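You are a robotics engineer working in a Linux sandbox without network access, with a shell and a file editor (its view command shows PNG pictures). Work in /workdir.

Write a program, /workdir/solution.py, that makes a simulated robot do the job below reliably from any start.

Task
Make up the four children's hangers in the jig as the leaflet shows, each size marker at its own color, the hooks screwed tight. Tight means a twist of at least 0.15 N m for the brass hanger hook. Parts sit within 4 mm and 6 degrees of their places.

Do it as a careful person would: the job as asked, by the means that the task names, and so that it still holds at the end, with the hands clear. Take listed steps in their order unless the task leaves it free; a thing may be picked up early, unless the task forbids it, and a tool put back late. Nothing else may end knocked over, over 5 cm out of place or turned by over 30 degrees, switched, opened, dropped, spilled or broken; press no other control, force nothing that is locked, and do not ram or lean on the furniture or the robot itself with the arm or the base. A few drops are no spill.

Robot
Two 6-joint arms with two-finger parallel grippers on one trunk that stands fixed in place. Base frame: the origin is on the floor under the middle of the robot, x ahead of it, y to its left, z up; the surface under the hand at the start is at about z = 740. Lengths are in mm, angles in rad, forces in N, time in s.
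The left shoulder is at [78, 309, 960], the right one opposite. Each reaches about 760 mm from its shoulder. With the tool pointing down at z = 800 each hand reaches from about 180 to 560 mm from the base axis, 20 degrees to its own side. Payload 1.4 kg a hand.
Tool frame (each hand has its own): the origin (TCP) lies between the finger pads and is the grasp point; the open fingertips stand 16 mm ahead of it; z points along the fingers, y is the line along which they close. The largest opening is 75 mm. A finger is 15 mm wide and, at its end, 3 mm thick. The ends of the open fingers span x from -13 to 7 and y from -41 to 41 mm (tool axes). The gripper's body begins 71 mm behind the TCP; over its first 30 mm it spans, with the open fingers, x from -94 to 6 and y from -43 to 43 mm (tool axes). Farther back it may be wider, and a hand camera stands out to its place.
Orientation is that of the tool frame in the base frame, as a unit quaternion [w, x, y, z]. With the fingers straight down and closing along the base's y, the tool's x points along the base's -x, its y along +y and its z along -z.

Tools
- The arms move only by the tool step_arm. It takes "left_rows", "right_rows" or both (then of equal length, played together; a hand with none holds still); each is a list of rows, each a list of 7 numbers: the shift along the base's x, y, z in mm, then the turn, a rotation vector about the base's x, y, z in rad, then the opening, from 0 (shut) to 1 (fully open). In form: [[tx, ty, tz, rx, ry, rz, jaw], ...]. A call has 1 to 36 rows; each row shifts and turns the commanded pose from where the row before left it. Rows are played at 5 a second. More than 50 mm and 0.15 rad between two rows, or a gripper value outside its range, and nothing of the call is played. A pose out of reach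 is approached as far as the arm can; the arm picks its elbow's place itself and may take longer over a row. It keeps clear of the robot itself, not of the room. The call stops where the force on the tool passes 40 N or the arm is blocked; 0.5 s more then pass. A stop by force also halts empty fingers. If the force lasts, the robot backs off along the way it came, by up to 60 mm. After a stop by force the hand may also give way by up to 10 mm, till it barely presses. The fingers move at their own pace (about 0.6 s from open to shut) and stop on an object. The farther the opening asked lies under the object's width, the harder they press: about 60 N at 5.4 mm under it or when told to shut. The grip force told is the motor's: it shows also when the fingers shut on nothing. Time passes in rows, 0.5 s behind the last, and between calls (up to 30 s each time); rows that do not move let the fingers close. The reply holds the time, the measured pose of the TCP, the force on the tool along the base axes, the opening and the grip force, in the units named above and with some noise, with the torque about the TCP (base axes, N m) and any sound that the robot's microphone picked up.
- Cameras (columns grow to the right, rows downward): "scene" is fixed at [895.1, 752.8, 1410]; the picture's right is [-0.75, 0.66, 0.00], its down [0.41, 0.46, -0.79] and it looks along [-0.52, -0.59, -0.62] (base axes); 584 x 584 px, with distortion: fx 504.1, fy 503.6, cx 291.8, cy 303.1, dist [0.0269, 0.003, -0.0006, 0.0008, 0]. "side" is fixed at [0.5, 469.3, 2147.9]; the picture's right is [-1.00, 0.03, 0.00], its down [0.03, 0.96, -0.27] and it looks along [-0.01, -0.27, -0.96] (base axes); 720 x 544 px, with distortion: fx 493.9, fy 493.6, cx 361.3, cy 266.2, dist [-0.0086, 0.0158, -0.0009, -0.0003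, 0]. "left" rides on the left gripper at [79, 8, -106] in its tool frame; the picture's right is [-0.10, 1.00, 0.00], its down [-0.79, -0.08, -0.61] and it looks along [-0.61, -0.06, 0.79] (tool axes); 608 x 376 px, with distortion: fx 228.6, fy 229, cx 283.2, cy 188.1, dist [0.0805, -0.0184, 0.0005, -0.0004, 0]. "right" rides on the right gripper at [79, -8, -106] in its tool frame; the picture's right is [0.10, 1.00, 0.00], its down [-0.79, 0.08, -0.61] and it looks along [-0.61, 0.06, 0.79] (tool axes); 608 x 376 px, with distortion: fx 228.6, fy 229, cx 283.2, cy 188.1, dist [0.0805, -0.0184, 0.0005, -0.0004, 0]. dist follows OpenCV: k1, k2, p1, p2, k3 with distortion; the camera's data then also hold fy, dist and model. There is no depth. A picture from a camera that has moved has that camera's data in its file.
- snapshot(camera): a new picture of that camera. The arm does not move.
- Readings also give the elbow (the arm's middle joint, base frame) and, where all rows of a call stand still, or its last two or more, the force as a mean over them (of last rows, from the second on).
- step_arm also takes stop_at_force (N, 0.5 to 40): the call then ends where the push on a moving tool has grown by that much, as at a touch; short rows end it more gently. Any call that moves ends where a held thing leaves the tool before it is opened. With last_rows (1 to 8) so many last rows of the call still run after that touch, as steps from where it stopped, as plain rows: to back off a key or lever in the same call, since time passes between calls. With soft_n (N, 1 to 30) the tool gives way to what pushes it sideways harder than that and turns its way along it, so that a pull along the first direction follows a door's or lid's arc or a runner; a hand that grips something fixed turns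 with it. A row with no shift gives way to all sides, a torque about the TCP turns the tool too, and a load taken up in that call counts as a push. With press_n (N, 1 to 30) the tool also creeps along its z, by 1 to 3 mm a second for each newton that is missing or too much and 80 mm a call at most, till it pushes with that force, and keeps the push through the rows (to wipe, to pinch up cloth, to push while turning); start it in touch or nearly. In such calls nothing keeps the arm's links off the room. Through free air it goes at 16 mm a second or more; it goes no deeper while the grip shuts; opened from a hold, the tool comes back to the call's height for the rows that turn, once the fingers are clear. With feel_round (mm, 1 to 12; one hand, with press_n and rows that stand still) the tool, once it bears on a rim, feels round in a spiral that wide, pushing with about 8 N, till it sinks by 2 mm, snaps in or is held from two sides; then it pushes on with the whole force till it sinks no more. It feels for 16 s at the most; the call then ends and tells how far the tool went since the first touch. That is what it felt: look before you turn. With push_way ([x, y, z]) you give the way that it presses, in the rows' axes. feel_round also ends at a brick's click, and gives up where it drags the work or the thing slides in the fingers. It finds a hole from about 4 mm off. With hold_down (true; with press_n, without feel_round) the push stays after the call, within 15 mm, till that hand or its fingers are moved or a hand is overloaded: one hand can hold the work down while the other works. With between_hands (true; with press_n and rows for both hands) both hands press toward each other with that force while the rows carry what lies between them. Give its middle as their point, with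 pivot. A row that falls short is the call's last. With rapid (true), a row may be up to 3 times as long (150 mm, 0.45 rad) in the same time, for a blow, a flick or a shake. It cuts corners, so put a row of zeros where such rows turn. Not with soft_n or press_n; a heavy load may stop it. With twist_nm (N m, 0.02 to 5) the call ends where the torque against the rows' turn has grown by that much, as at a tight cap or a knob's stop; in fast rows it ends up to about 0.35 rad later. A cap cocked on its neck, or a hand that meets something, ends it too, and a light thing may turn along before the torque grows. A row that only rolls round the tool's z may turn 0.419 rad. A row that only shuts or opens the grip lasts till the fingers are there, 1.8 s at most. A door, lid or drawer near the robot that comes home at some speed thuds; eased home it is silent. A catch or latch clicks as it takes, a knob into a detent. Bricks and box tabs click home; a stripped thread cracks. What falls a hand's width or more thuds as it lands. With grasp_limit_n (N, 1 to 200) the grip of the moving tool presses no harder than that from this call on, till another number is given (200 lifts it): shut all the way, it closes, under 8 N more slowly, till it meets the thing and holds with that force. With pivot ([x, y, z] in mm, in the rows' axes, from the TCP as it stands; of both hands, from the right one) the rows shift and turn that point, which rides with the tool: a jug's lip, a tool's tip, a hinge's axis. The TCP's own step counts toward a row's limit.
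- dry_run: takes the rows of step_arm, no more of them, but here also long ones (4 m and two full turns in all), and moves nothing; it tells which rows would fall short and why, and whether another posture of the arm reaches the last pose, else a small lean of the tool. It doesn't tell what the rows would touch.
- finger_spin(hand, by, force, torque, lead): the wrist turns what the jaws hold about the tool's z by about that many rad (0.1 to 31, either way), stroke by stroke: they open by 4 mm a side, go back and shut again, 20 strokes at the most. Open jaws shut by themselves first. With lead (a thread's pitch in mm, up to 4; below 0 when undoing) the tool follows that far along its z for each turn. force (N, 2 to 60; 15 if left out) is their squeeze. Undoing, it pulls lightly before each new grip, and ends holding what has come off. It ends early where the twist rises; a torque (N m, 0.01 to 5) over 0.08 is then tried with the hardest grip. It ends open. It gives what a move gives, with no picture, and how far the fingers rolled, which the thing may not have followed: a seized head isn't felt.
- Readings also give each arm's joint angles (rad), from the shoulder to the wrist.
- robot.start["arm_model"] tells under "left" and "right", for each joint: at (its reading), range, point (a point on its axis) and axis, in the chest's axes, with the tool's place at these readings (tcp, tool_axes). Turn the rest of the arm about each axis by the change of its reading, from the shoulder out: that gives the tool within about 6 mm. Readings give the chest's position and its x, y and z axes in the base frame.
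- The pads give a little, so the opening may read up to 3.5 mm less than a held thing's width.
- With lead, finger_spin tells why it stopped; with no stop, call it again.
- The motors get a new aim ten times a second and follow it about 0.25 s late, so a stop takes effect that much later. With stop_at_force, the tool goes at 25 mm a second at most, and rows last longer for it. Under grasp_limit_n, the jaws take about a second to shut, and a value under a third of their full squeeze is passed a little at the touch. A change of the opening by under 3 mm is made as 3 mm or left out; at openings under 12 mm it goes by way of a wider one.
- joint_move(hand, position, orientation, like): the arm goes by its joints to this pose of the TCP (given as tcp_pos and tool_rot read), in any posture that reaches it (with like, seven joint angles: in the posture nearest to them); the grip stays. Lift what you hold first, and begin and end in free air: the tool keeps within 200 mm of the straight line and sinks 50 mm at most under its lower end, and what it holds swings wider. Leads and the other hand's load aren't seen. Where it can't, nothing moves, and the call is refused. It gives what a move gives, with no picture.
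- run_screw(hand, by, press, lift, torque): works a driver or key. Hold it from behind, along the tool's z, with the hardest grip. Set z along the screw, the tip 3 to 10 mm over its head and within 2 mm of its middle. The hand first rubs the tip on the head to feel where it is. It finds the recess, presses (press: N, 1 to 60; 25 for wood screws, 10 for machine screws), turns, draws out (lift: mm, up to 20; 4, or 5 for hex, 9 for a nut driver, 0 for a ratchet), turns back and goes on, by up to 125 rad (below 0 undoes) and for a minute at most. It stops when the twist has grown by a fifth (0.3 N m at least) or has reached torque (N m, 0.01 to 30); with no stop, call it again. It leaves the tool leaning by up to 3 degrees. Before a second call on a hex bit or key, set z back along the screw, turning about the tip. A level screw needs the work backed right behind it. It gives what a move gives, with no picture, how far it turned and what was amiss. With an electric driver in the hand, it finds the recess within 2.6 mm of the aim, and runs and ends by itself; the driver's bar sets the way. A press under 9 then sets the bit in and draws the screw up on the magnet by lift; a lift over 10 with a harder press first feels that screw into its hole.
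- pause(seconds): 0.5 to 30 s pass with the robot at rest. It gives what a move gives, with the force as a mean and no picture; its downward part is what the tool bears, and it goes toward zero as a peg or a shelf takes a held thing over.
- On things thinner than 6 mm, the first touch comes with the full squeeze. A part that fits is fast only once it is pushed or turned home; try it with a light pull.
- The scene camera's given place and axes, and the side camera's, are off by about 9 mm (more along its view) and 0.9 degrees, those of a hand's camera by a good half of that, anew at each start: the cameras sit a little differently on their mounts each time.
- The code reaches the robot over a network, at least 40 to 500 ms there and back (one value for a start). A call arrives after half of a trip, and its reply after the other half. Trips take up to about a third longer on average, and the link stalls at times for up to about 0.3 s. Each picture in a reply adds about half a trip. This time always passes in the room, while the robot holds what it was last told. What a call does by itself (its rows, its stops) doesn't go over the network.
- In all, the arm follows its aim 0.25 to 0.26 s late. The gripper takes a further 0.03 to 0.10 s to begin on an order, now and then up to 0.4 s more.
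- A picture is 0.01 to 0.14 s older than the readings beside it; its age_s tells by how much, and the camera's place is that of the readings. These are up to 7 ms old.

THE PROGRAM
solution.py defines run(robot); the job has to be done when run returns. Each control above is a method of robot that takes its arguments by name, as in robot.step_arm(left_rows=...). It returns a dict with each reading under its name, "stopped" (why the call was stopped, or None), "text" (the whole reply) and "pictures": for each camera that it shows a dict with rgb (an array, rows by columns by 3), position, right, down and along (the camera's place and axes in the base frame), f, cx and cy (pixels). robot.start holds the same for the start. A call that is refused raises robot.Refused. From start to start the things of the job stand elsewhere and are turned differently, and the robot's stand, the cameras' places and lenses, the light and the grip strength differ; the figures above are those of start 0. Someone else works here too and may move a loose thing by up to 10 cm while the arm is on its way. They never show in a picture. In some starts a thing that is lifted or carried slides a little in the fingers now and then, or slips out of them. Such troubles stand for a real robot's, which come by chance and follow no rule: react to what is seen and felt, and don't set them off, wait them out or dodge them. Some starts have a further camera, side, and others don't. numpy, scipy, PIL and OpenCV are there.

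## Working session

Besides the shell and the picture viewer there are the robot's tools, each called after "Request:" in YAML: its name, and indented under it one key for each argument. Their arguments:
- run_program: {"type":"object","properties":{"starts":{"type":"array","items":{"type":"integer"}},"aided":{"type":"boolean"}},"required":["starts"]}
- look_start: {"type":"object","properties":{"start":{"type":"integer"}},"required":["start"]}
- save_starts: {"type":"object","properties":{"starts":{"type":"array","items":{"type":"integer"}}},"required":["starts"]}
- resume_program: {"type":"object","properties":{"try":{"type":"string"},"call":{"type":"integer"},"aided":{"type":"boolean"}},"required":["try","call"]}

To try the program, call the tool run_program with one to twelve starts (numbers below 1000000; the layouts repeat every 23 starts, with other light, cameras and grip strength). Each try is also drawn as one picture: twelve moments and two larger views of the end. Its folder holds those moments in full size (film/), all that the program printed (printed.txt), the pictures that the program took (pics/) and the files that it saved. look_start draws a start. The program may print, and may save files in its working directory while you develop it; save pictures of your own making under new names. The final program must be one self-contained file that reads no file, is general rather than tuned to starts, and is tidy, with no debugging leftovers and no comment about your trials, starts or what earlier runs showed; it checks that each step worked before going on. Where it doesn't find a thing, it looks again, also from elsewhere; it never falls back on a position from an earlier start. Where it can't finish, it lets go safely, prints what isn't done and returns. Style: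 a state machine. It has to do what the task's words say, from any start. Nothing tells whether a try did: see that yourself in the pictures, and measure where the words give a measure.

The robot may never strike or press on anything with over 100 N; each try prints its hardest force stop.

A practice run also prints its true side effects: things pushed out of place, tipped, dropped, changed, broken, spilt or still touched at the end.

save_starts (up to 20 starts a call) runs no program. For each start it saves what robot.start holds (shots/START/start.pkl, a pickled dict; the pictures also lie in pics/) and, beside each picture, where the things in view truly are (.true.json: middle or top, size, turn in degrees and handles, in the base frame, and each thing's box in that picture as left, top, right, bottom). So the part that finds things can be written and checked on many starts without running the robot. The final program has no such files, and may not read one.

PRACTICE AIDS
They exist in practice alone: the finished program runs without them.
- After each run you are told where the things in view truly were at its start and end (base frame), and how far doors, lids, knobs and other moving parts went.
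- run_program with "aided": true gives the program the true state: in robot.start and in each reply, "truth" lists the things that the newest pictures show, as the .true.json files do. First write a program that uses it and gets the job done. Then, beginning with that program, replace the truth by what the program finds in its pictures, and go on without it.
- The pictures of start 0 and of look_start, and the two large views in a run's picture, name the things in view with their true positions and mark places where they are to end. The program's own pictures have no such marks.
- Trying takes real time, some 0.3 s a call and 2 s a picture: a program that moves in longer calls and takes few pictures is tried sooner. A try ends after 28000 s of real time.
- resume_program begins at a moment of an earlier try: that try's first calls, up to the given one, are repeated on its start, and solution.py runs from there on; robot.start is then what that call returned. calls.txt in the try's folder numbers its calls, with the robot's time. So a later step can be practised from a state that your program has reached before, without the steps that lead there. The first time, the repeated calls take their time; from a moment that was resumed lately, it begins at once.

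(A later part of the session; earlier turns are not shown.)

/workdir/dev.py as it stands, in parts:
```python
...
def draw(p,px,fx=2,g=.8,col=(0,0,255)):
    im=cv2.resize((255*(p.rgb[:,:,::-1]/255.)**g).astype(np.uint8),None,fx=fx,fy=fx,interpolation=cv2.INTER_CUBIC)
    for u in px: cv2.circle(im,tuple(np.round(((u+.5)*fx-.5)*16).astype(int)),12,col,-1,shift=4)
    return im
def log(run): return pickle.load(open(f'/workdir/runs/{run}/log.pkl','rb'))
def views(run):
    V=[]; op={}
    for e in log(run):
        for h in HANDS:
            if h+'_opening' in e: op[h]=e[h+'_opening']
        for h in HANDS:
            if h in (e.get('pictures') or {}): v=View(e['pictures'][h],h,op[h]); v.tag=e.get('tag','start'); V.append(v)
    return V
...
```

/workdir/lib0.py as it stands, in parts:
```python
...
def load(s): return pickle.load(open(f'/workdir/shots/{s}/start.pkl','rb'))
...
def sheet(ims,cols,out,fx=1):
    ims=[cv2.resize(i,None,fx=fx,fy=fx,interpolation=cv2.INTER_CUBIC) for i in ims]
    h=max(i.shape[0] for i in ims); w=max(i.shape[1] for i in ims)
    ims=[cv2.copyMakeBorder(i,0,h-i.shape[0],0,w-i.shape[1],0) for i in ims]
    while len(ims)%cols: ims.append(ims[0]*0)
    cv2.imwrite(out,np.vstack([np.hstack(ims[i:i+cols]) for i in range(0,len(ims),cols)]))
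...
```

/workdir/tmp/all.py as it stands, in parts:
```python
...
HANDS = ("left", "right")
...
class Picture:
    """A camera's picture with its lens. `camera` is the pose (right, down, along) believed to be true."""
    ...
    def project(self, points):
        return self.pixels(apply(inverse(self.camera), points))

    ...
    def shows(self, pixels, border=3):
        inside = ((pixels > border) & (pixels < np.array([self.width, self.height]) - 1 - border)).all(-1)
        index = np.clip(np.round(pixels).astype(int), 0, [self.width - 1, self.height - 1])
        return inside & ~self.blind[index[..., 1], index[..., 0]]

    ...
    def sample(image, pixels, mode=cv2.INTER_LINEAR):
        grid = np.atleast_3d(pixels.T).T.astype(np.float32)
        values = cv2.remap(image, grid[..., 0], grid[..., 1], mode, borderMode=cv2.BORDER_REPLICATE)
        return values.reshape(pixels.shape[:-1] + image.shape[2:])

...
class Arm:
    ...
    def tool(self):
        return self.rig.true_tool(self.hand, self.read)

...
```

```bash
cd /workdir && cat src/f_arm.py exp/rec.py exp/e5.py
```

```text
# ======================================================================================
# Moving an arm
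# ======================================================================================

class Setback(Exception):
    """A step did not work out; the state machine looks again and takes it up anew."""


class Arm:
    """One arm. Poses given to it are true poses in the room; it corrects for the arm's errors."""

    def __init__(self, robot, hand, world):
        self.robot, self.hand, self.world, self.rig = robot, hand, world, world.rig
        self.note(robot.start)
        self.command, self.jaw, self.limit = self.read, self.opening, None
        self.held, self.hold = None, np.eye(4)
        world.arms[hand] = self

    def note(self, reply):
        w, x, y, z = reply[self.hand + "_tool_rot"]
        self.read = pose(reply[self.hand + "_tcp_pos"], Rotation.from_quat([x, y, z, w]).as_matrix())
        self.force = np.array(reply[self.hand + "_ft_force"], float)
        self.moment = np.array(reply[self.hand + "_moment"], float)
        self.opening = float(reply[self.hand + "_opening"])

    @property
    def tool(self):
        return self.rig.true_tool(self.hand, self.read)

    @property
    def aim(self):
        """The true pose that the arm is told to take; against a touch it lies beyond the tool."""
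        return self.rig.true_tool(self.hand, self.command)

    def room(self, tool):
        return joint_room(self.rig.read_joints(self.hand, tool))

    def solids(self, tool=None, opening=None):
        tool = self.tool if tool is None else tool
        solids = hand_solids(self.hand, tool, self.opening if opening is None else opening)
        return solids + ([(self.held.shape, tool @ self.hold)] if self.held else [])

    def as_read(self, tool):
        joints = self.rig.read_joints(self.hand, tool)
        if joint_room(joints) < 0:
            raise Setback("a pose is out of reach")
        return forward(self.hand, joints)[0]

    def send(self, goals, jaws=None, **options):
        """Play one row for each goal (a pose as the arm reads it). Tells whether the call was stopped."""
        jaws = [self.jaw] * len(goals) if jaws is None else jaws
        for first in range(0, len(goals), 36):
            rows, before = [], self.command
            for goal, jaw in zip(goals[first:first + 36], jaws[first:first + 36]):
                step = np.r_[goal[:3, 3] - before[:3, 3], turn_vector(goal[:3, :3] @ before[:3, :3].T)]
                rows.append([*map(float, step.round(5)), float(np.clip(jaw / WIDEST, 0, 1))])
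                before, self.jaw = goal, jaw
            reply = self.robot.step_arm(**{self.hand + "_rows": rows}, **options)
            self.note(reply)
            self.command = before
            if reply["stopped"] or "as far as the arm can" in reply["text"]:
                self.command = self.read
                return reply["stopped"] or "fell short"
        return None

    def follow(self, waypoints, pace=30.0, spin=0.13, rest=0, **options):
        """Go straight from one pose (as read) to the next."""
        goals = [self.command]
        for point in waypoints:
            start, (length, angle) = goals[-1], apart(goals[-1], point)
            count = max(1, math.ceil(max(length / pace, angle / spin) - 1e-6))
            goals += [blend(start, point, (k + 1) / count) for k in range(count)]
        return self.send(goals[1:] + goals[-1:] * rest, **options)

    def line(self, tool, pace=15.0, **options):
        """Go straight to a pose."""
        start, (length, angle) = self.aim, apart(self.aim, tool)
        count = max(1, int(max(length / 40, angle / 0.25)))
        return self.follow([self.as_read(blend(start, tool, (k + 1) / count)) for k in range(count)], pace, **options)

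    def push(self, shift, pace=5.0, **options):
        """Shift the aim, keeping whatever pressure there is."""
        return self.follow([shifted(self.command, shift)], pace, **options)

    def settle(self, tool, tolerance=0.5):
        """In free air, correct until the readings say that the tool is there."""
        goal = self.as_read(tool)
        for _ in range(4):
            length, angle = apart(self.read, goal)
            if length < tolerance and angle < 0.6 * DEG * max(1.0, tolerance):
                break
            turned = goal[:3, :3] @ self.read[:3, :3].T @ self.command[:3, :3]
            self.follow([pose(self.command[:3, 3] + goal[:3, 3] - self.read[:3, 3], turned)], 10.0, rest=1)

    def jaws(self, opening):
        if abs(opening - self.jaw) > 0.5:
            self.send([self.command] * 3, [opening] * 3)

    def shut(self, force):
        self.send([self.command] * 5, [0.0] * 5, grasp_limit_n=force)

    def look(self):
        return View(self.robot.snapshot(camera=self.hand)["pictures"][self.hand], self.hand, self.opening)

    def clearance(self, tool, obstacles, opening=None, enough=15.0):
        solids = self.solids(tool, opening)
        return gap(solids, obstacles, min(enough, lowest(solids) - TABLE))

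    def sweep(self, a, b):
        """Joint angles on the way from one posture to another."""
        count = max(1, math.ceil(np.abs(b - a).max() / 0.07))
        return [a + (b - a) * (k + 1) / count for k in range(count)]

    def raised(self, tool, height):
        """A posture above this pose, drawn in toward the arm's base as far as reach demands."""
        inward = unit((arm_base(self.hand) - tool[:3, 3]) * (1, 1, 0))
        for back in range(0, 260, 10):
            joints = self.rig.read_joints(self.hand, shifted(tool, EZ * height + inward * back))
            if joint_room(joints) > 0.02:
                return joints
        return None

    def route(self, tool):
        """Postures that lead to the pose with room to spare, over things where need be; None if there is no way."""
        obstacles = self.world.obstacles(self)
        start, end = backward(self.hand, self.command), self.rig.read_joints(self.hand, tool)
        if start is None or joint_room(end) < 0:
            return None
        here = self.aim
        first, last = self.clearance(here, obstacles), self.clearance(tool, obstacles)
        floor = max(here[2, 3], tool[2, 3])
        for height in (None, 0, 30, 60, 100, 140, 190):
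            stops = [] if height is None else [self.raised(p, floor + height - p[2, 3]) for p in (here, tool)]
            if any(stop is None for stop in stops):
                continue
            stops = [start] + stops + [end]
            way = [joints for a, b in zip(stops, stops[1:]) for joints in self.sweep(a, b)]
            for joints in way:
                at = forward(self.hand, joints + self.rig.joint_errors(self.hand, joints))[0]
                wanted = min(12.0, first - 1 + 0.15 * apart(at, here)[0], last - 1 + 0.15 * apart(at, tool)[0])
                if self.clearance(at, obstacles, enough=max(wanted, 1.0)) < wanted:
                    break
            else:
                return way
        return None

    def travel(self, tool):
        """Go to a pose through free air."""
        way = self.route(tool)
        if way is None:
            raise Setback("no free way for the %s hand" % self.hand)
        poses = [forward(self.hand, joints)[0] for joints in way]
        if self.follow(poses, 40.0, rest=1):
            raise Setback("the %s hand was stopped on its way" % self.hand)
        if apart(self.read, self.command)[0] > 4:
            self.settle(tool, 2.0)

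    def facing(self, target, distance, yaw, pitch=0.0, roll=0.0):
        """The pose from which the camera has the target in the free middle of its picture."""
        axes = tool_axes(yaw, pitch, roll)
        sight = unit((-0.38, -0.06 * SIDE[self.hand], 0.92))
        return pose(target - axes @ (sight * distance + MOUNT[self.hand][:3, 3]), axes)

    def bearing(self, point):
        return heading(point - arm_base(self.hand))

    def vantage(self, target, distance, yaw, pitch=0.0, roll=0.0):
        """A free pose near the one asked for from which the camera faces the target, or None."""
        obstacles = self.world.obstacles(self)
        options = itertools.product((0, -20, 20, 45, 70, 100), (0, 6, 12, 18, 26, 34), (0, 15, 30, 50))
        for farther, lean, back in sorted(options, key=lambda o: abs(o[0]) / 20 + o[1] / 6 + o[2] / 10):
            outward = self.bearing(target)
            heads = yaw - np.clip(wrap(yaw - outward), -back * DEG, back * DEG)
            tool = self.facing(target, distance + farther, heads, pitch, roll)
            tool = turned_about(tool, target, turn(-level(outward + math.pi / 2) * lean * DEG))
            if self.room(tool) > 0.04 and self.clearance(tool, obstacles) > 12:
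                return tool
        return None


import pickle, time, traceback
class Rec:
    def __init__(s,robot): s.r=robot; s.start=robot.start; s.Refused=robot.Refused; s.log=[dict(robot.start,call='start',kw={})]; s.tag=''; s.truth=robot.start.get('truth')
    def __getattr__(s,name):
        def f(**kw):
            o=getattr(s.r,name)(**kw); s.log.append(dict(o,call=name,kw=kw,tag=s.tag)); s.last=o
            if 'truth' in o: s.truth=o['truth']
            return o
        return f
    def save(s,extra=None): pickle.dump(s.log,open('log.pkl','wb'))
np.set_printoptions(suppress=True,precision=2,linewidth=200)
def run(robot):
    robot=Rec(robot); w=World(); A={h:Arm(robot,h,w) for h in HANDS}
    try:
        for h in HANDS:
            a=A[h]; robot.tag='first'
            for y in {'left':(520,380,230),'right':(-200,-60,60)}[h]:
                t=np.array([420,y,TABLE]); p=a.vantage(t,340,0); a.travel(p); a.look()
                if a.jaw>1: a.shut(20); a.look()
            robot.tag='tour'
            for y,yaw,pitch,roll in {'left':[(480,70,0,0),(480,30,20,20),(400,-20,-12,-15),(200,-70,5,-10),(60,-45,25,0),(200,-10,-12,18),(200,60,5,0),(300,0,30,0)],'right':[(120,75,10,0),(100,40,25,15),(-60,25,-12,-18),(-100,75,0,0),(-100,0,25,0),(-200,-20,-10,18),(-150,-70,5,0),(-80,-40,20,-15)]}[h]:
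                p=a.vantage(np.array([460,y,TABLE]),290,yaw*DEG,pitch*DEG,roll*DEG)
                if p is None: print('skip',h,y,yaw); continue
                a.travel(p); a.look()
            a.travel(pose((230,{'left':480,'right':-280}[h],1000),tool_axes(0)))
    except Exception: traceback.print_exc()
    finally: robot.save()
```

```bash
cd /workdir && cat dev.py lib0.py mock.py tmp/t3.py && cat tmp/layouts.txt | head -150
```

```text
import sys,os,time; sys.path[:0]=['/workdir']
from lib0 import *
exec(compile(''.join(open(f).read() for f in sorted(glob.glob('/workdir/src/*.py'))),'/workdir/tmp/all.py','exec'))
open('/workdir/tmp/all.py','w').write(''.join(open(f).read() for f in sorted(glob.glob('/workdir/src/*.py'))))
np.set_printoptions(suppress=True,precision=2,linewidth=200)
def draw(p,px,fx=2,g=.8,col=(0,0,255)):
    im=cv2.resize((255*(p.rgb[:,:,::-1]/255.)**g).astype(np.uint8),None,fx=fx,fy=fx,interpolation=cv2.INTER_CUBIC)
    for u in px: cv2.circle(im,tuple(np.round(((u+.5)*fx-.5)*16).astype(int)),12,col,-1,shift=4)
    return im
def log(run): return pickle.load(open(f'/workdir/runs/{run}/log.pkl','rb'))
def views(run):
    V=[]; op={}
    for e in log(run):
        for h in HANDS:
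            if h+'_opening' in e: op[h]=e[h+'_opening']
        for h in HANDS:
            if h in (e.get('pictures') or {}): v=View(e['pictures'][h],h,op[h]); v.tag=e.get('tag','start'); V.append(v)
    return V
def calib(run,loud=False):
    V=views(run); w=World(); r=w.rig
    for v in V:
        if v.opening>70: r.learn(v,['fingers'])
    F={h:[v for v in V if v.hand==h and v.tag=='first' and v.opening<70] for h in HANDS}
    ok=[find_fixture(w,'jig',F['left'],(0,400)),find_fixture(w,'rack',F['left'],(250,800)),find_fixture(w,'mat',F['right'],(-400,150))]
    V=[v for v in V if v.opening<70]
    for v in V:
        if v.tag=='tour': r.learn(v,list(r.fixtures),w.screens)
    for v in V: r.learn(v,list(r.fixtures),w.screens,min(v.seen.values(),default=0)<.4)
    for v in V: r.set_view(v,r.values)
    if loud:
        print(ok,' '.join(v.hand[0]+':'+','.join(f'{k[0]}{int(q*100)}' for k,q in v.seen.items()) for v in V))
        for h in HANDS: print(h,r.values[r.index[h]]/np.r_[[DEG]*11,1,1,1,[DEG]*3],np.std([v.give for v in V if v.hand==h],0)/DEG)
        print({k:r.values[i]/[1,1,DEG] for k,i in r.fixtures.items()})
    return w,V
import pickle, cv2, numpy as np, json, glob
def load(s): return pickle.load(open(f'/workdir/shots/{s}/start.pkl','rb'))
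def truth(s):
    th={}
    for f in glob.glob(f'/workdir/shots/{s}/pics/*.true.json'):
        for t in json.load(open(f))['things']:
            th[(t['name'],tuple(t['centre']))]=t
    return [th[k] for k in sorted(th)]
def proj(p,P):
    P=np.asarray(P,float)
    d=P-np.array(p['position'])
    z=d@np.array(p['along']); x=d@np.array(p['right'])/z; y=d@np.array(p['down'])/z
    k1,k2,p1,p2,k3=p['dist']; r2=x*x+y*y
    k=1+k1*r2+k2*r2*r2+k3*r2**3
    xd=x*k+2*p1*x*y+p2*(r2+2*x*x); yd=y*k+p1*(r2+2*y*y)+2*p2*x*y
    return np.stack([p['f']*xd+p['cx'],p['fy']*yd+p['cy']],-1)
def top(p,z=748,x0=250,x1=850,y0=-450,y1=750,s=1.0):
    xs=np.arange(x1,x0,-1/s); ys=np.arange(y1,y0,-1/s)
    X,Y=np.meshgrid(xs,ys,indexing='ij')
    uv=proj(p,np.stack([X,Y,np.full_like(X,z)],-1)).astype(np.float32)
    return cv2.remap(p['rgb'],uv[...,0],uv[...,1],cv2.INTER_CUBIC)[:,:,::-1].copy()
def sheet(ims,cols,out,fx=1):
    ims=[cv2.resize(i,None,fx=fx,fy=fx,interpolation=cv2.INTER_CUBIC) for i in ims]
    h=max(i.shape[0] for i in ims); w=max(i.shape[1] for i in ims)
    ims=[cv2.copyMakeBorder(i,0,h-i.shape[0],0,w-i.shape[1],0) for i in ims]
    while len(ims)%cols: ims.append(ims[0]*0)
    cv2.imwrite(out,np.vstack([np.hstack(ims[i:i+cols]) for i in range(0,len(ims),cols)]))
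def pics(run):
    L=pickle.load(open(f'/workdir/runs/{run}/log.pkl','rb'))
    return [(c,p,e) for e in L for c,p in e['pictures'].items()]
import sys,os; sys.path.insert(0,'/workdir')
from lib0 import *
G={}; exec(compile(open('/workdir/solution.py').read(),'/workdir/solution.py','exec'),G); globals().update({k:v for k,v in G.items() if k!='__name__'})
class Mock:
    class Refused(Exception): pass
    def __init__(s,n):
        s.start=load(n); s.T={}; s.op={h:75. for h in HANDS}; s.calls=0; s.rows=0
        for h in HANDS: w,x,y,z=s.start[h+'_tool_rot']; s.T[h]=pose(s.start[h+'_tcp_pos'],Rotation.from_quat([x,y,z,w]).as_matrix())
    def reply(s):
        o=dict(stopped=None,text='',t=0)
        for h in HANDS:
            x,y,z,w=Rotation.from_matrix(s.T[h][:3,:3]).as_quat(); o.update({h+'_tcp_pos':list(s.T[h][:3,3]),h+'_tool_rot':[w,x,y,z],h+'_ft_force':[0,0,0],h+'_moment':[0,0,0],h+'_opening':s.op[h]})
        return o
    def step_arm(s,**kw):
        s.calls+=1
        for h in HANDS:
            rows=kw.get(h+'_rows',[]); assert len(rows)<=36; s.rows+=len(rows)
            for r in rows:
                assert norm(r[:3])<=50 and norm(r[3:6])<=.15; s.T[h]=pose(s.T[h][:3,3]+r[:3],turn(r[3:6])@s.T[h][:3,:3]); s.op[h]=r[6]*75
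                if joint_room(backward(h,s.T[h]))<0: print('UNREACHABLE',h,s.T[h][:3,3])
        return s.reply()
    def snapshot(s,camera):
        p=dict(s.start['pictures'][camera]); C=s.T[camera]@MOUNT[camera]; p.update(position=C[:3,3],right=C[:3,0],down=C[:3,1],along=C[:3,2])
        print('snap',camera,s.T[camera][:3,3].round(),backward(camera,s.T[camera])/DEG); return dict(pictures={camera:p})
if __name__=='__main__':
    os.chdir('/tmp'); m=Mock(int(sys.argv[1])); G['run'](m); print(m.calls,m.rows)
import sys; sys.path.insert(0,'/workdir')
from dev import *
for s in(0,1,7,16):
    t0=time.time(); w,V=calib(f'009_start{s}',True); T=truth(s); print(s,[(t['centre'],t['yaw']) for t in T if 'jig' in t['name']],np.mean([t['centre'] for t in T if 'body' in t['name']],0),round(time.time()-t0,1))
    if s==1: sheet([draw(v,np.vstack([v.project(v.visible(SHAPES[n],w.fixture(n)).at) for n in w.rig.fixtures]),1)[:290] for v in V[::2]],3,'tmp/a.png')
== start 0 ['scene', 'left', 'right', 'side']
   blue size marker [380.0, -73.0, 748.0] 124.0 0 [740.0, 756.0] 
   brass hanger hook [556.0, -176.0, 753.0] -174.0 95 [743.0, 763.0] 
   brass hanger hook [575.0, -41.0, 788.0] 7.0 0 [748.0, 828.0] 
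   brass hanger hook [583.0, -106.0, 788.0] 7.0 0 [748.0, 828.0] 
   cedar ring [442.0, -68.0, 752.0] 45.0 0 [748.0, 757.0] 
   cedar ring [484.0, -132.0, 752.0] -72.0 0 [748.0, 757.0] 
   cedar ring [523.0, -62.0, 752.0] -166.0 0 [748.0, 757.0] 
   cedar ring [603.0, -285.0, 749.0] -7.0 16 [739.0, 759.0] 
   green size marker [548.0, -274.0, 756.0] 159.0 0 [748.0, 764.0] 
   hanger body [519.0, 485.0, 795.0] 1.0 0 [748.0, 842.0] 
   hanger body [520.0, 445.0, 795.0] 1.0 0 [748.0, 842.0] 
   hanger body [521.0, 365.0, 795.0] 1.0 0 [748.0, 842.0] 
   hanger body [521.0, 405.0, 795.0] 1.0 0 [748.0, 842.0] 
   hanger jig [508.0, 170.0, 771.0] -90.0 0 [740.0, 802.0] [280.0, 140.0, 62.0]
   pink size marker [499.0, -183.0, 756.0] -113.0 0 [748.0, 764.0] 
   yellow size marker [520.0, 7.0, 750.0] -175.0 90 [736.0, 763.0] 
== start 1 ['scene', 'left', 'right', 'side']
   blue size marker [506.0, -141.0, 756.0] 16.0 0 [748.0, 764.0] 
   brass hanger hook [544.0, -205.0, 753.0] 91.0 95 [743.0, 763.0] 
   brass hanger hook [630.0, -58.0, 749.0] -69.0 87 [740.0, 758.0] 
   brass hanger hook [759.0, -62.0, 745.0] 70.0 95 [735.0, 755.0] 
   cedar ring [384.0, -185.0, 750.0] -158.0 18 [738.0, 761.0] 
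   cedar ring [390.0, -18.0, 752.0] 176.0 25 [740.0, 764.0] 
   cedar ring [518.0, -59.0, 752.0] 42.0 0 [748.0, 757.0] 
   cedar ring [547.0, -282.0, 752.0] -24.0 27 [737.0, 766.0] 
   green size marker [505.0, -230.0, 756.0] 99.0 0 [748.0, 764.0] 
   hanger body [470.0, 513.0, 795.0] 8.0 0 [748.0, 842.0] 
   hanger body [476.0, 474.0, 795.0] 8.0 0 [748.0, 842.0] 
   hanger body [482.0, 434.0, 795.0] 8.0 0 [748.0, 842.0] 
   hanger body [488.0, 394.0, 795.0] 8.0 0 [748.0, 842.0] 
   hanger jig [485.0, 210.0, 771.0] -12.0 0 [740.0, 802.0] [280.0, 140.0, 62.0]
   pink size marker [491.0, -189.0, 756.0] -36.0 0 [748.0, 764.0] 
   yellow size marker [510.0, 0.0, 752.0] -166.0 31 [738.0, 766.0] 
== start 2 ['scene', 'left', 'right', 'side']
   blue size marker [395.0, -160.0, 756.0] 44.0 0 [748.0, 764.0] 
   brass hanger hook [518.0, -228.0, 788.0] 0.0 0 [748.0, 828.0] 
   brass hanger hook [557.0, -55.0, 750.0] 152.0 102 [734.0, 766.0] 
   brass hanger hook [572.0, -140.0, 745.0] 168.0 95 [735.0, 755.0] 
   cedar ring [329.0, -194.0, 749.0] -99.0 15 [739.0, 758.0] 
   cedar ring [344.0, -81.0, 752.0] 164.0 0 [748.0, 757.0] 
   cedar ring [485.0, -270.0, 752.0] -78.0 0 [748.0, 757.0] 
   cedar ring [499.0, -46.0, 749.0] 36.0 15 [738.0, 760.0] 
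   green size marker [423.0, -267.0, 756.0] 64.0 0 [748.0, 764.0] 
   hanger body [421.0, 342.0, 795.0] -3.0 0 [748.0, 842.0] 
   hanger body [423.0, 382.0, 795.0] -3.0 0 [748.0, 842.0] 
   hanger body [426.0, 422.0, 795.0] -3.0 0 [748.0, 842.0] 
   hanger body [428.0, 462.0, 795.0] -3.0 0 [748.0, 842.0] 
   hanger jig [462.0, 193.0, 771.0] -9.0 0 [740.0, 802.0] [280.0, 140.0, 62.0]
   pink size marker [485.0, -191.0, 756.0] 101.0 0 [748.0, 764.0] 
   yellow size marker [475.0, -114.0, 756.0] 124.0 0 [748.0, 764.0] 
== start 3 ['scene', 'left', 'right', 'side']
   blue size marker [525.0, -39.0, 756.0] 99.0 0 [748.0, 764.0] 
   brass hanger hook [587.0, -48.0, 752.0] 54.0 97 [739.0, 766.0] 
   brass hanger hook [591.0, 12.0, 751.0] 145.0 101 [732.0, 769.0] 
   brass hanger hook [607.0, -132.0, 750.0] 101.0 102 [734.0, 766.0] 
   cedar ring [381.0, -129.0, 749.0] -149.0 16 [738.0, 760.0] 
   cedar ring [387.0, -221.0, 751.0] -111.0 21 [738.0, 763.0] 
   cedar ring [476.0, -126.0, 752.0] 34.0 0 [748.0, 757.0] 
   cedar ring [544.0, -243.0, 749.0] 180.0 16 [740.0, 758.0] 
   green size marker [466.0, -215.0, 756.0] -146.0 0 [748.0, 764.0] 
   hanger body [473.0, 467.0, 795.0] -1.0 0 [748.0, 842.0] 
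   hanger body [473.0, 507.0, 795.0] -1.0 0 [748.0, 842.0] 
   hanger body [474.0, 547.0, 795.0] -1.0 0 [748.0, 842.0] 
   hanger body [475.0, 587.0, 795.0] -1.0 0 [748.0, 842.0] 
   hanger jig [479.0, 205.0, 771.0] -92.0 0 [740.0, 802.0] [280.0, 140.0, 62.0]
   pink size marker [529.0, -180.0, 756.0] -38.0 0 [748.0, 764.0] 
   yellow size marker [449.0, 8.0, 756.0] -102.0 0 [748.0, 764.0] 
== start 4 ['scene', 'left', 'right', 'side']
   blue size marker [457.0, -131.0, 756.0] -44.0 0 [748.0, 764.0] 
   brass hanger hook [588.0, -220.0, 753.0] -99.0 95 [743.0, 763.0] 
   brass hanger hook [617.0, -155.0, 751.0] 38.0 100 [732.0, 769.0] 
   brass hanger hook [638.0, -46.0, 748.0] -139.0 88 [733.0, 763.0] 
   cedar ring [401.0, -127.0, 750.0] -59.0 19 [738.0, 762.0] 
   cedar ring [442.0, -249.0, 752.0] 88.0 0 [748.0, 757.0] 
   cedar ring [468.0, -24.0, 752.0] 57.0 0 [748.0, 757.0] 
   cedar ring [559.0, -166.0, 752.0] 13.0 0 [748.0, 757.0] 
   green size marker [499.0, -280.0, 756.0] 150.0 0 [748.0, 764.0] 
   hanger body [518.0, 403.0, 795.0] -1.0 0 [748.0, 842.0] 
   hanger body [519.0, 443.0, 795.0] -1.0 0 [748.0, 842.0] 
   hanger body [520.0, 483.0, 795.0] -1.0 0 [748.0, 842.0] 
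   hanger body [520.0, 523.0, 795.0] -1.0 0 [748.0, 842.0] 
   hanger jig [549.0, 104.0, 771.0] 4.0 0 [740.0, 802.0] [280.0, 140.0, 62.0]
   pink size marker [423.0, -179.0, 756.0] 23.0 0 [748.0, 764.0] 
   yellow size marker [517.0, -53.0, 756.0] -92.0 0 [748.0, 764.0] 
== start 5 ['scene', 'left', 'right', 'side']
   blue size marker [423.0, -169.0, 756.0] 17.0 0 [748.0, 764.0] 
   brass hanger hook [518.0, -228.0, 788.0] 0.0 0 [748.0, 828.0] 
   brass hanger hook [555.0, -158.0, 750.0] -117.0 86 [739.0, 760.0] 
   brass hanger hook [574.0, -48.0, 745.0] 14.0 95 [735.0, 755.0] 
   cedar ring [329.0, -61.0, 749.0] 16.0 15 [739.0, 759.0] 
   cedar ring [331.0, -213.0, 749.0] -91.0 17 [740.0, 758.0] 
   cedar ring [340.0, -135.0, 752.0] -133.0 25 [737.0, 766.0] 
   cedar ring [357.0, -332.0, 752.0] -11.0 27 [739.0, 765.0] 
   green size marker [446.0, -268.0, 756.0] 72.0 0 [748.0, 764.0] 
   hanger body [476.0, 360.0, 795.0] -6.0 0 [748.0, 842.0] 
   hanger body [480.0, 399.0, 795.0] -6.0 0 [748.0, 842.0] 
   hanger body [484.0, 439.0, 795.0] -6.0 0 [748.0, 842.0] 
   hanger body [488.0, 479.0, 795.0] -6.0 0 [748.0, 842.0] 
   hanger jig [417.0, 151.0, 771.0] 149.0 0 [740.0, 802.0] [280.0, 140.0, 62.0]
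   pink size marker [387.0, -222.0, 756.0] 158.0 0 [748.0, 764.0] 
   yellow size marker [423.0, -75.0, 756.0] -174.0 0 [748.0, 764.0] 
== start 6 ['scene', 'left', 'right', 'side']
   blue size marker [505.0, -31.0, 756.0] 137.0 0 [748.0, 764.0] 
   brass hanger hook [547.0, -128.0, 753.0] -58.0 95 [743.0, 763.0] 
   brass hanger hook [617.0, 56.0, 745.0] -150.0 95 [735.0, 755.0] 
   brass hanger hook [677.0, -36.0, 745.0] 176.0 95 [735.0, 755.0] 
   cedar ring [379.0, -145.0, 749.0] 100.0 15 [739.0, 758.0] 
   cedar ring [387.0, -33.0, 751.0] -155.0 21 [738.0, 763.0] 
   cedar ring [428.0, 44.0, 751.0] 30.0 23 [737.0, 765.0] 
   cedar ring [450.0, -117.0, 752.0] 57.0 0 [748.0, 757.0] 
   green size marker [496.0, -174.0, 756.0] 32.0 0 [748.0, 764.0] 
   hanger body [529.0, 552.0, 795.0] 10.0 0 [748.0, 842.0] 
   hanger body [537.0, 513.0, 795.0] 10.0 0 [748.0, 842.0] 
   hanger body [544.0, 474.0, 795.0] 10.0 0 [748.0, 842.0] 
   hanger body [551.0, 434.0, 795.0] 10.0 0 [748.0, 842.0] 
   hanger jig [508.0, 220.0, 771.0] -90.0 0 [740.0, 802.0] [280.0, 140.0, 62.0]
   pink size marker [498.0, -128.0, 756.0] -90.0 0 [748.0, 764.0] 
   yellow size marker [524.0, 39.0, 756.0] 35.0 0 [748.0, 764.0] 
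== start 7 ['scene', 'left', 'right', 'side']
   blue size marker [472.0, -17.0, 756.0] 169.0 0 [748.0, 764.0] 
   brass hanger hook [571.0, -95.0, 753.0] -175.0 95 [743.0, 763.0] 
   brass hanger hook [581.0, -24.0, 752.0] 89.0 96 [741.0, 764.0] 
   brass hanger hook [740.0, -17.0, 745.0] -154.0 95 [735.0, 755.0] 
   cedar ring [379.0, -33.0, 749.0] -174.0 15 [740.0, 758.0] 
   cedar ring [389.0, -144.0, 751.0] 102.0 23 [739.0, 764.0] 
   cedar ring [428.0, 63.0, 752.0] -31.0 0 [748.0, 757.0] 
   cedar ring [461.0, -69.0, 752.0] 12.0 0 [748.0, 757.0] 
   green size marker [498.0, -144.0, 756.0] -90.0 0 [748.0, 764.0] 
   hanger body [506.0, 504.0, 795.0] -7.0 0 [748.0, 842.0] 
   hanger body [511.0, 543.0, 795.0] -7.0 0 [748.0, 842.0] 
   hanger body [516.0, 583.0, 795.0] -7.0 0 [748.0, 842.0] 
   hanger body [520.0, 623.0, 795.0] -7.0 0 [748.0, 842.0] 
   hanger jig [536.0, 284.0, 771.0] -122.0 0 [740.0, 802.0] [280.0, 140.0, 62.0]
   pink size marker [517.0, -92.0, 756.0] 44.0 0 [748.0, 764.0] 
   yellow size marker [506.0, 77.0, 756.0] 7.0 0 [748.0, 764.0] 
== start 8 ['scene', 'left', 'right', 'side']
   blue size marker [434.0, -64.0, 756.0] -81.0 0 [748.0, 764.0] 
   brass hanger hook [481.0, -101.0, 753.0] 98.0 95 [743.0, 763.0] 
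   brass hanger hook [520.0, -33.0, 750.0] -63.0 90 [743.0, 757.0] 
   brass hanger hook [627.0, 19.0, 745.0] 172.0 95 [735.0, 755.0] 
   cedar ring [336.0, -26.0, 752.0] 25.0 0 [748.0, 757.0] 
   cedar ring [358.0, -129.0, 752.0] -177.0 0 [748.0, 757.0] 
   cedar ring [366.0, -74.0, 752.0] 99.0 0 [748.0, 757.0] 
   cedar ring [395.0, -234.0, 752.0] 40.0 0 [748.0, 757.0] 
   green size marker [479.0, -248.0, 750.0] 16.0 90 [736.0, 763.0] 
   hanger body [502.0, 524.0, 795.0] 5.0 0 [748.0, 842.0] 
   hanger body [506.0, 484.0, 795.0] 5.0 0 [748.0, 842.0] 
   hanger body [509.0, 444.0, 795.0] 5.0 0 [748.0, 842.0] 
   hanger body [513.0, 404.0, 795.0] 5.0 0 [748.0, 842.0] 
```

View /workdir/start0/pics/000_scene.png

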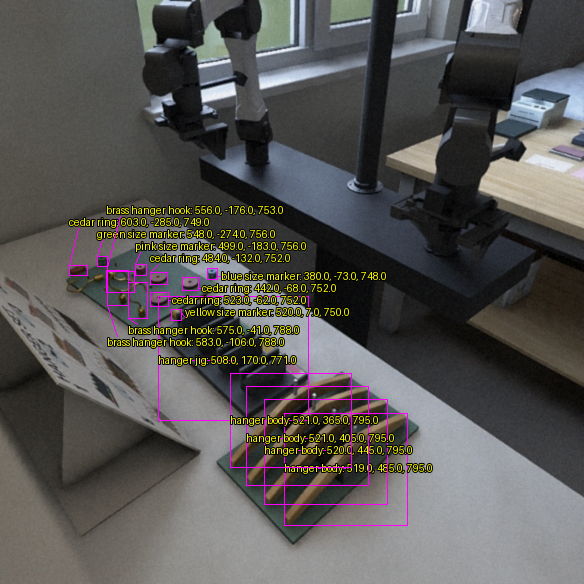

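```bash
cd /workdir && cat > tmp/v1.py <<'E'
import sys; sys.path.insert(0,'/workdir')
from dev import *
V=views('009_start0')
R=[v for v in V if v.hand=='right']
print([(i,v.tag,v.tool[:3,3].round().tolist()) for i,v in enumerate(R)])
sheet([draw(R[i],[],1) for i in (2,3,4,7,8,9,10,11)],2,'tmp/a.png')
E
python3 tmp/v1.py
```

```text
[(0, 'start', [302.0, -143.0, 1004.0]), (1, 'first', [370.0, -211.0, 947.0]), (2, 'first', [370.0, -211.0, 946.0]), (3, 'first', [371.0, -72.0, 946.0]), (4, 'first', [355.0, 32.0, 941.0]), (5, 'tour', [439.0, 39.0, 904.0]), (6, 'tour', [405.0, -28.0, 893.0]), (7, 'tour', [413.0, -40.0, 895.0]), (8, 'tour', [460.0, -131.0, 901.0]), (9, 'tour', [331.0, -111.0, 903.0]), (10, 'tour', [429.0, -258.0, 910.0]), (11, 'tour', [436.0, -111.0, 896.0]), (12, 'tour', [369.0, 7.0, 905.0])]
```

View /workdir/tmp/a.png

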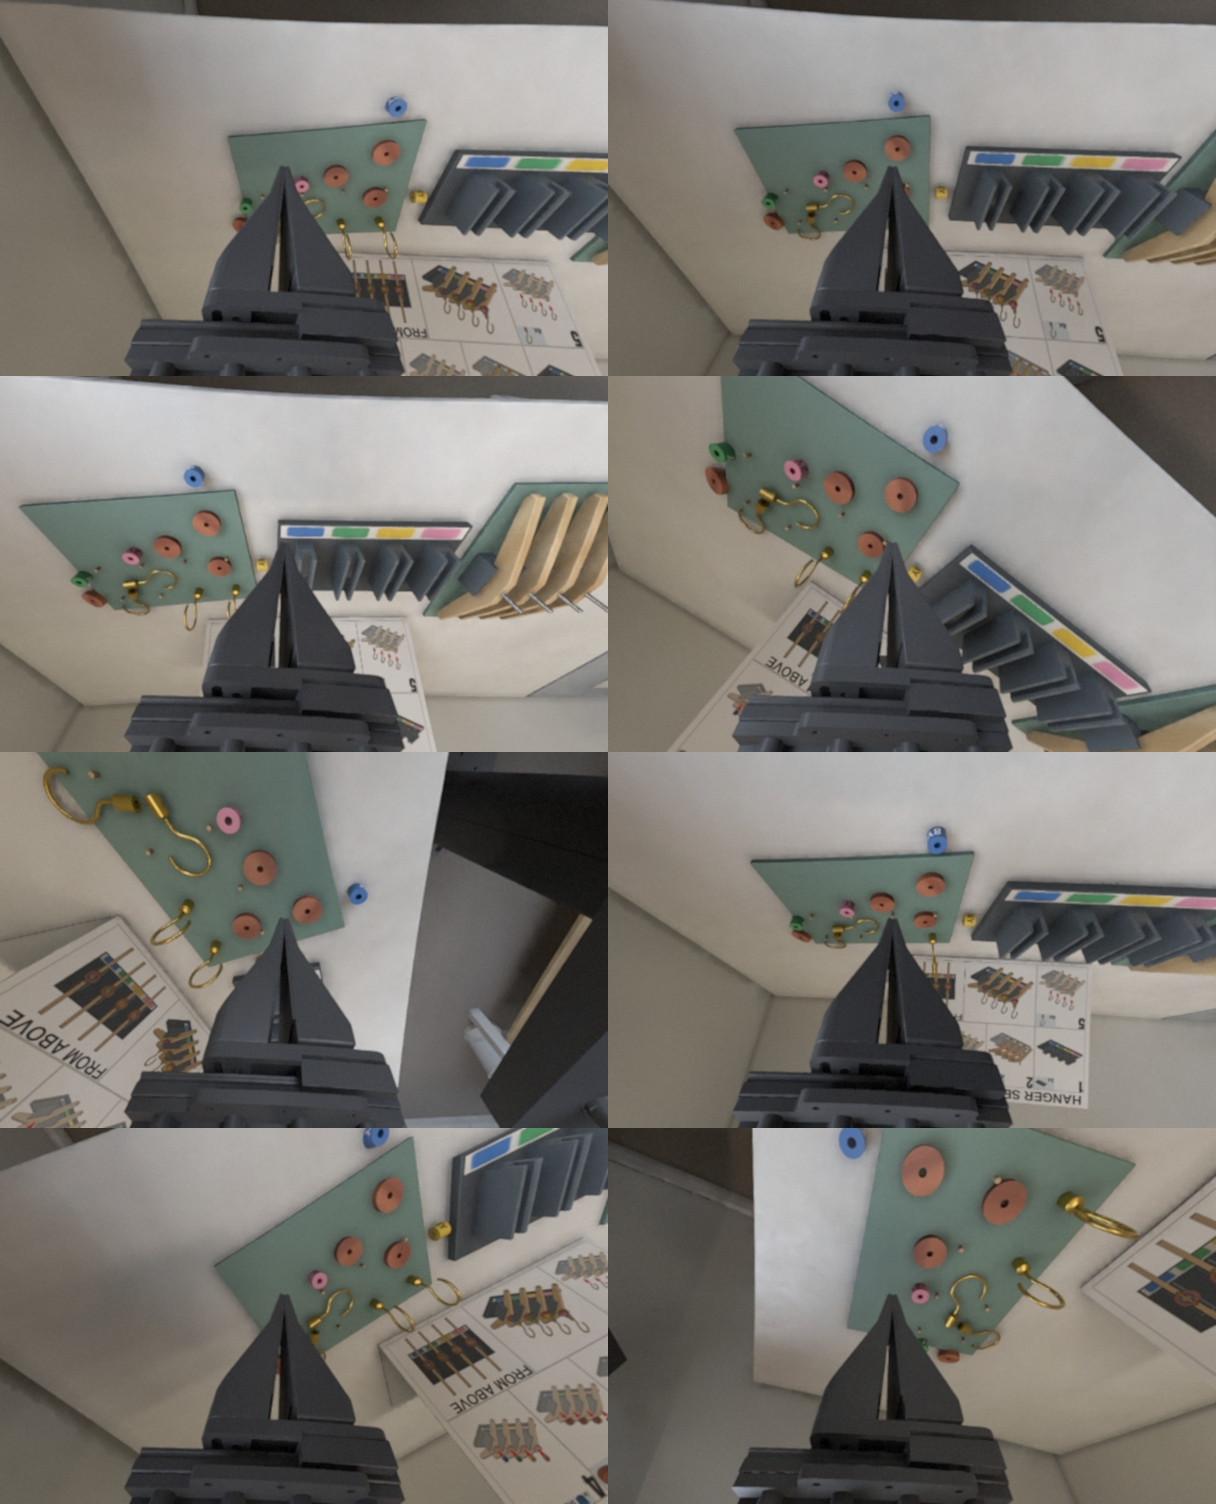

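```bash
cd /workdir && cat > tmp/v2.py <<'E'
import sys; sys.path.insert(0,'/workdir')
from dev import *
ims=[]
for s in range(23):
    p=load(s)['pictures']['right']; ims.append(p['rgb'][20:250,140:440,::-1])
sheet(ims,5,'tmp/a.png')
E
python3 tmp/v2.py; python3 -c "
import json;print(json.load(open('/workdir/shots/0/pics/000_right.true.json'))['things'][:2])"; sed -n 150,400p tmp/layouts.txt | grep -E "start|hook|jig|marker.* [1-9][0-9]+ \[7" | cut -c1-75 | tr -s ' ' | paste -sd' ' | sed 's/== /\n/g; s/brass hanger //g; s/\.0//g; s/size marker//g'
```

```text
[{'name': 'hanger jig', 'centre': [508.0, 170.0, 771.0], 'size': [280.0, 140.0, 62.0], 'yaw': -90.0, 'tilt': 0, 'foot_top_z': [740.0, 802.0], 'box': [368, 167, 549, 243]}, {'name': 'hanger body', 'centre': [519.0, 485.0, 795.0], 'size': [260.0, 11.0, 94.0], 'yaw': 1.0, 'tilt': 0, 'foot_top_z': [748.0, 842.0], 'box': [563, 249, 610, 264]}]
 hanger jig [419, 209, 771] 10 0 [740, 802] [280, 140, 62  yellow  [415, 55, 750] -176 90 [736, 763]  
start 9 ['scene', 'left', 'right', 'side']  hook [518, -178, 788] 0 0 [748, 828]   hook [579, -158, 748] 138 100 [734, 762]   hook [680, -114, 745] -116 95 [735, 755]   hanger jig [437, 138, 771] 13 0 [740, 802] [280, 140, 62 
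start 10 ['scene', 'left', 'right', 'side']  hook [503, -134, 753] 123 95 [743, 763]   hook [594, 62, 745] 168 95 [735, 755]   hook [689, -48, 745] -106 95 [735, 755]   hanger jig [411, 248, 771] 161 0 [740, 802] [280, 140, 6 
start 11 ['scene', 'left', 'right', 'side']  blue  [383, -143, 752] 29 29 [738, 765]   hook [556, -246, 753] -14 95 [743, 763]   hook [568, -162, 788] 0 0 [748, 828]   hook [595, -119, 752] 150 98 [733, 771]   hanger jig [505, 204, 771] 180 0 [740, 802] [280, 140, 6 
start 12 ['scene', 'left', 'right', 'side']  hook [518, -78, 788] 0 0 [748, 828]   hook [585, 30, 749] -69 88 [740, 758]   hook [606, 90, 745] 23 95 [735, 755]   hanger jig [404, 251, 771] 168 0 [740, 802] [280, 140, 6 
start 13 ['scene', 'left', 'right', 'side']  hook [518, -78, 788] 0 0 [748, 828]   hook [569, -38, 750] 140 102 [734, 765]   hook [574, 64, 748] -145 89 [734, 762]   hanger jig [409, 217, 771] 12 0 [740, 802] [280, 140, 62 
start 14 ['scene', 'left', 'right', 'side']  hook [518, -78, 788] 0 0 [748, 828]   hook [537, -33, 753] -140 95 [743, 763]   hook [572, 117, 745] 82 95 [735, 755]   hanger jig [458, 270, 771] -90 0 [740, 802] [280, 140, 6 
start 15 ['scene', 'left', 'right', 'side']  hook [561, -127, 749] -157 87 [738, 760]   hook [572, -62, 749] -141 88 [739, 759]   hook [633, -10, 745] 177 95 [735, 755]   hanger jig [502, 230, 771] -31 0 [740, 802] [280, 140, 6 
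start 16 ['scene', 'left', 'right', 'side']  hook [575, -249, 750] -137 90 [743, 757]   hook [592, -195, 753] 179 95 [743, 763]   hook [613, -128, 750] 103 102 [733, 767]   hanger jig [451, 169, 771] -5 0 [740, 802] [280, 140, 62 
start 17 ['scene', 'left', 'right', 'side']  hook [473, -126, 788] -1 0 [748, 828]   hook [500, -83, 750] -41 90 [743, 757]   hook [500, 10, 751] 172 99 [732, 770]   hanger jig [431, 217, 771] -144 0 [740, 802] [280, 140,  
start 18 ['scene', 'left', 'right', 'side']  hook [472, 56, 788] 4 0 [748, 828]   hook [477, -9, 788] 4 0 [748, 828]   hook [482, -75, 788] 4 0 [748, 828]   green  [469, -197, 750] -175 90 [736, 763]   hanger jig [453, 272, 771] 95 0 [740, 802] [280, 140, 62  yellow  [285, 68, 752] 11 27 [740, 764]  
start 19 ['scene', 'left', 'right', 'side']  hook [518, -128, 788] 0 0 [748, 828]   hook [556, -63, 749] -56 87 [740, 758]   hook [592, -9, 745] -153 95 [735, 755]   green  [472, -239, 752] 34 29 [738, 766]   hanger jig [449, 236, 771] 139 0 [740, 802] [280, 140, 6 
start 20 ['scene', 'left', 'right', 'side']  hook [502, -119, 753] 82 95 [743, 763]   hook [551, 32, 750] 51 90 [743, 757]   hook [586, -42, 745] 19 95 [735, 755]   hanger jig [437, 157, 771] 177 0 [740, 802] [280, 140, 6 
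start 21 ['scene', 'left', 'right', 'side']  hook [493, -117, 752] 36 97 [737, 767]   hook [505, 8, 750] -116 86 [739, 760]   hook [516, 96, 745] 85 95 [735, 755]   hanger jig [340, 250, 771] 179 0 [740, 802] [280, 140, 6 
start 22 ['scene', 'left', 'right', 'side']  hook [499, -43, 753] -9 95 [743, 763]   hook [521, 80, 753] -114 95 [739, 767]   hook [572, 66, 749] 135 102 [734, 765]   hanger jig [426, 206, 771] -177 0 [740, 802] [280, 140,   yellow  [445, 101, 752] -55 27 [738, 765] 
```

View /workdir/tmp/a.png

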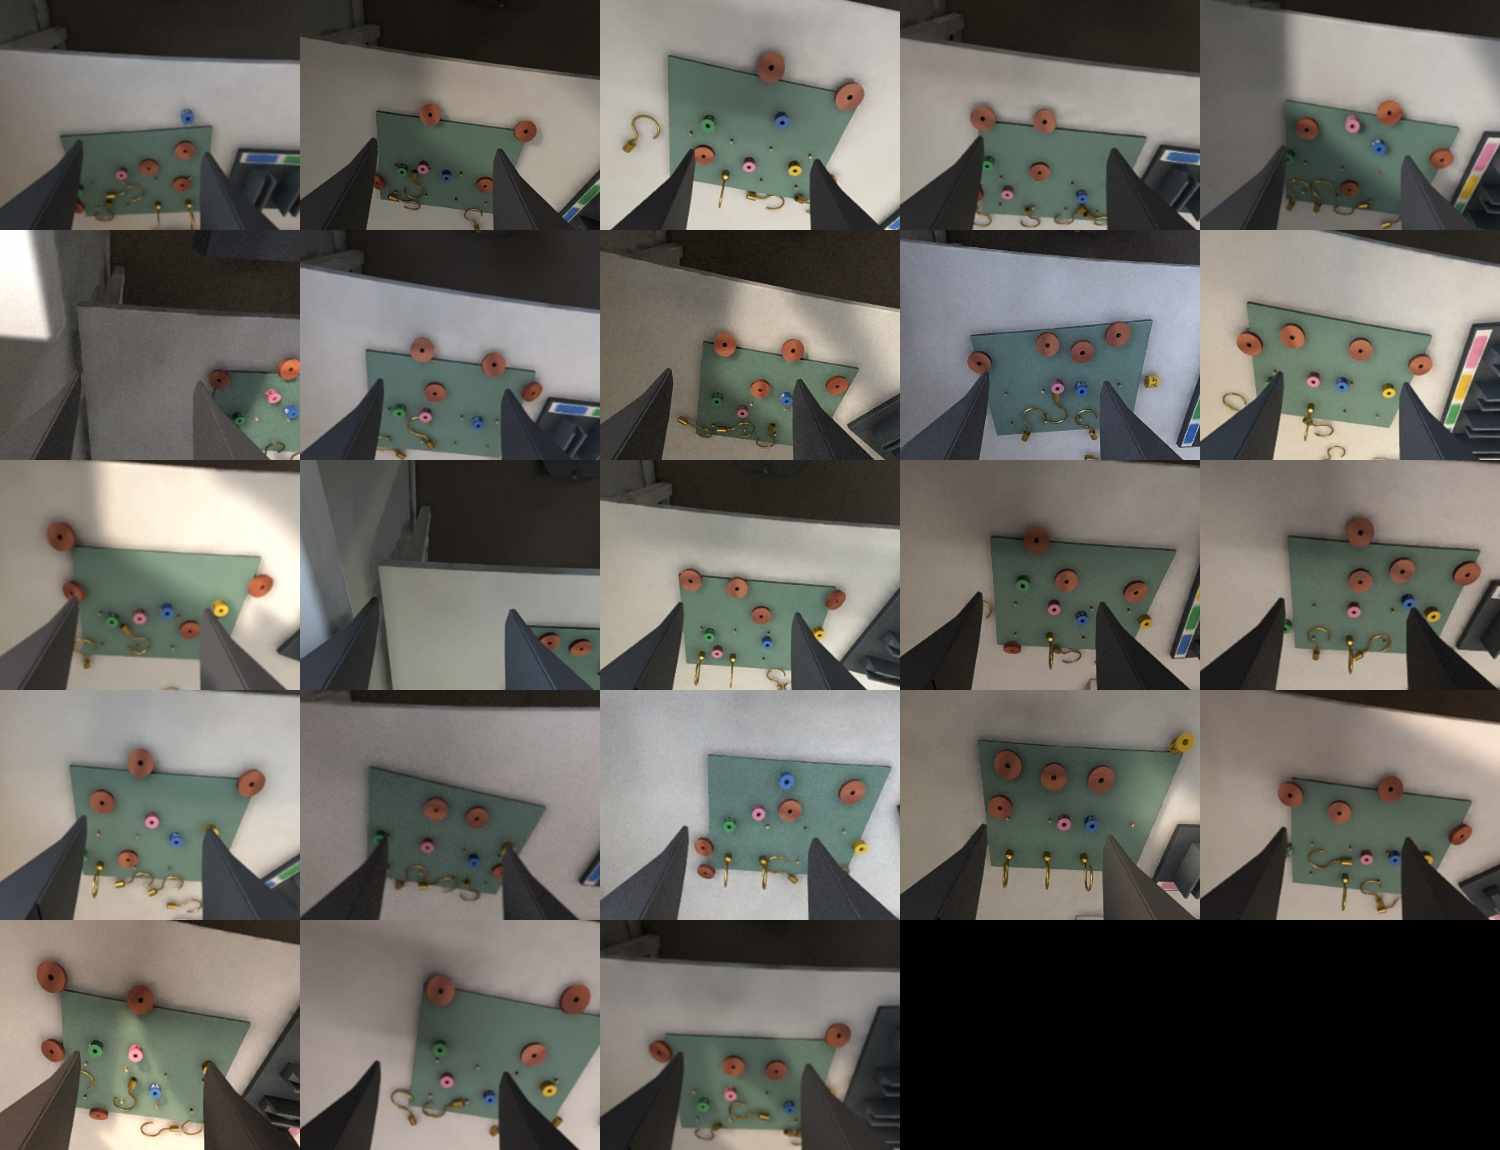

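```bash
cd /workdir && cat > tmp/v3.py <<'E'
import sys; sys.path.insert(0,'/workdir')
from dev import *
K=['ring','hook','pink','yellow','green','blue','body','jig']
H={k:np.zeros((200,200)) for k in K}
for s in range(23):
  for h in HANDS:
    p=Picture(load(s)['pictures'][h]); L=np.log(p.smooth+8)
    g=np.stack(np.meshgrid(np.arange(350,650,10),np.arange(-350,700,10),740.),-1).reshape(-1,3); px=p.project(g); px=px[p.shows(px)]
    c=p.sample(L,px); b=c.mean(1); c=c[b>np.percentile(b,60)]; w=np.median(c-c.mean(1,keepdims=True),0)
    L=L-w; U=L[...,0]-L[...,1]; W=L[...,2]-L[...,1]
    for t in json.load(open(f'shots/{s}/pics/000_{h}.true.json'))['things']:
        k=[k for k in K if k in t['name']][0]; a,b,c,d=[max(0,v) for v in t['box']]
        H[k]+=np.histogram2d(W[b:d,a:c].ravel(),U[b:d,a:c].ravel(),200,[[-2,2],[-2,2]])[0]
ims=[]
for k in K:
    im=cv2.cvtColor(np.clip(np.log1p(H[k])*50,0,255).astype(np.uint8),cv2.COLOR_GRAY2BGR); im=cv2.resize(im,None,fx=2,fy=2,interpolation=0)
    for q in range(0,400,50): im[q,:,2]=120 if q!=200 else 255; im[:,q,2]=120 if q!=200 else 255
    cv2.putText(im,k,(5,20),0,.7,(0,255,255)); ims.append(im[:330,70:350])
sheet(ims,4,'tmp/a.png')
E
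python3 tmp/v3.py
```

```text
Traceback (most recent call last):
  File "/workdir/tmp/v3.py", line 12, in <module>
    k=[k for k in K if k in t['name']][0]; a,b,c,d=[max(0,v) for v in t['box']]
                                                                      ~^^^^^^^
KeyError: 'box'
```

```bash
cd /workdir && sed -i "s/for v in t\['box'\]/for v in t.get('box',[0]*4)/" tmp/v3.py && python3 tmp/v3.py
```

```text
(no output)
```

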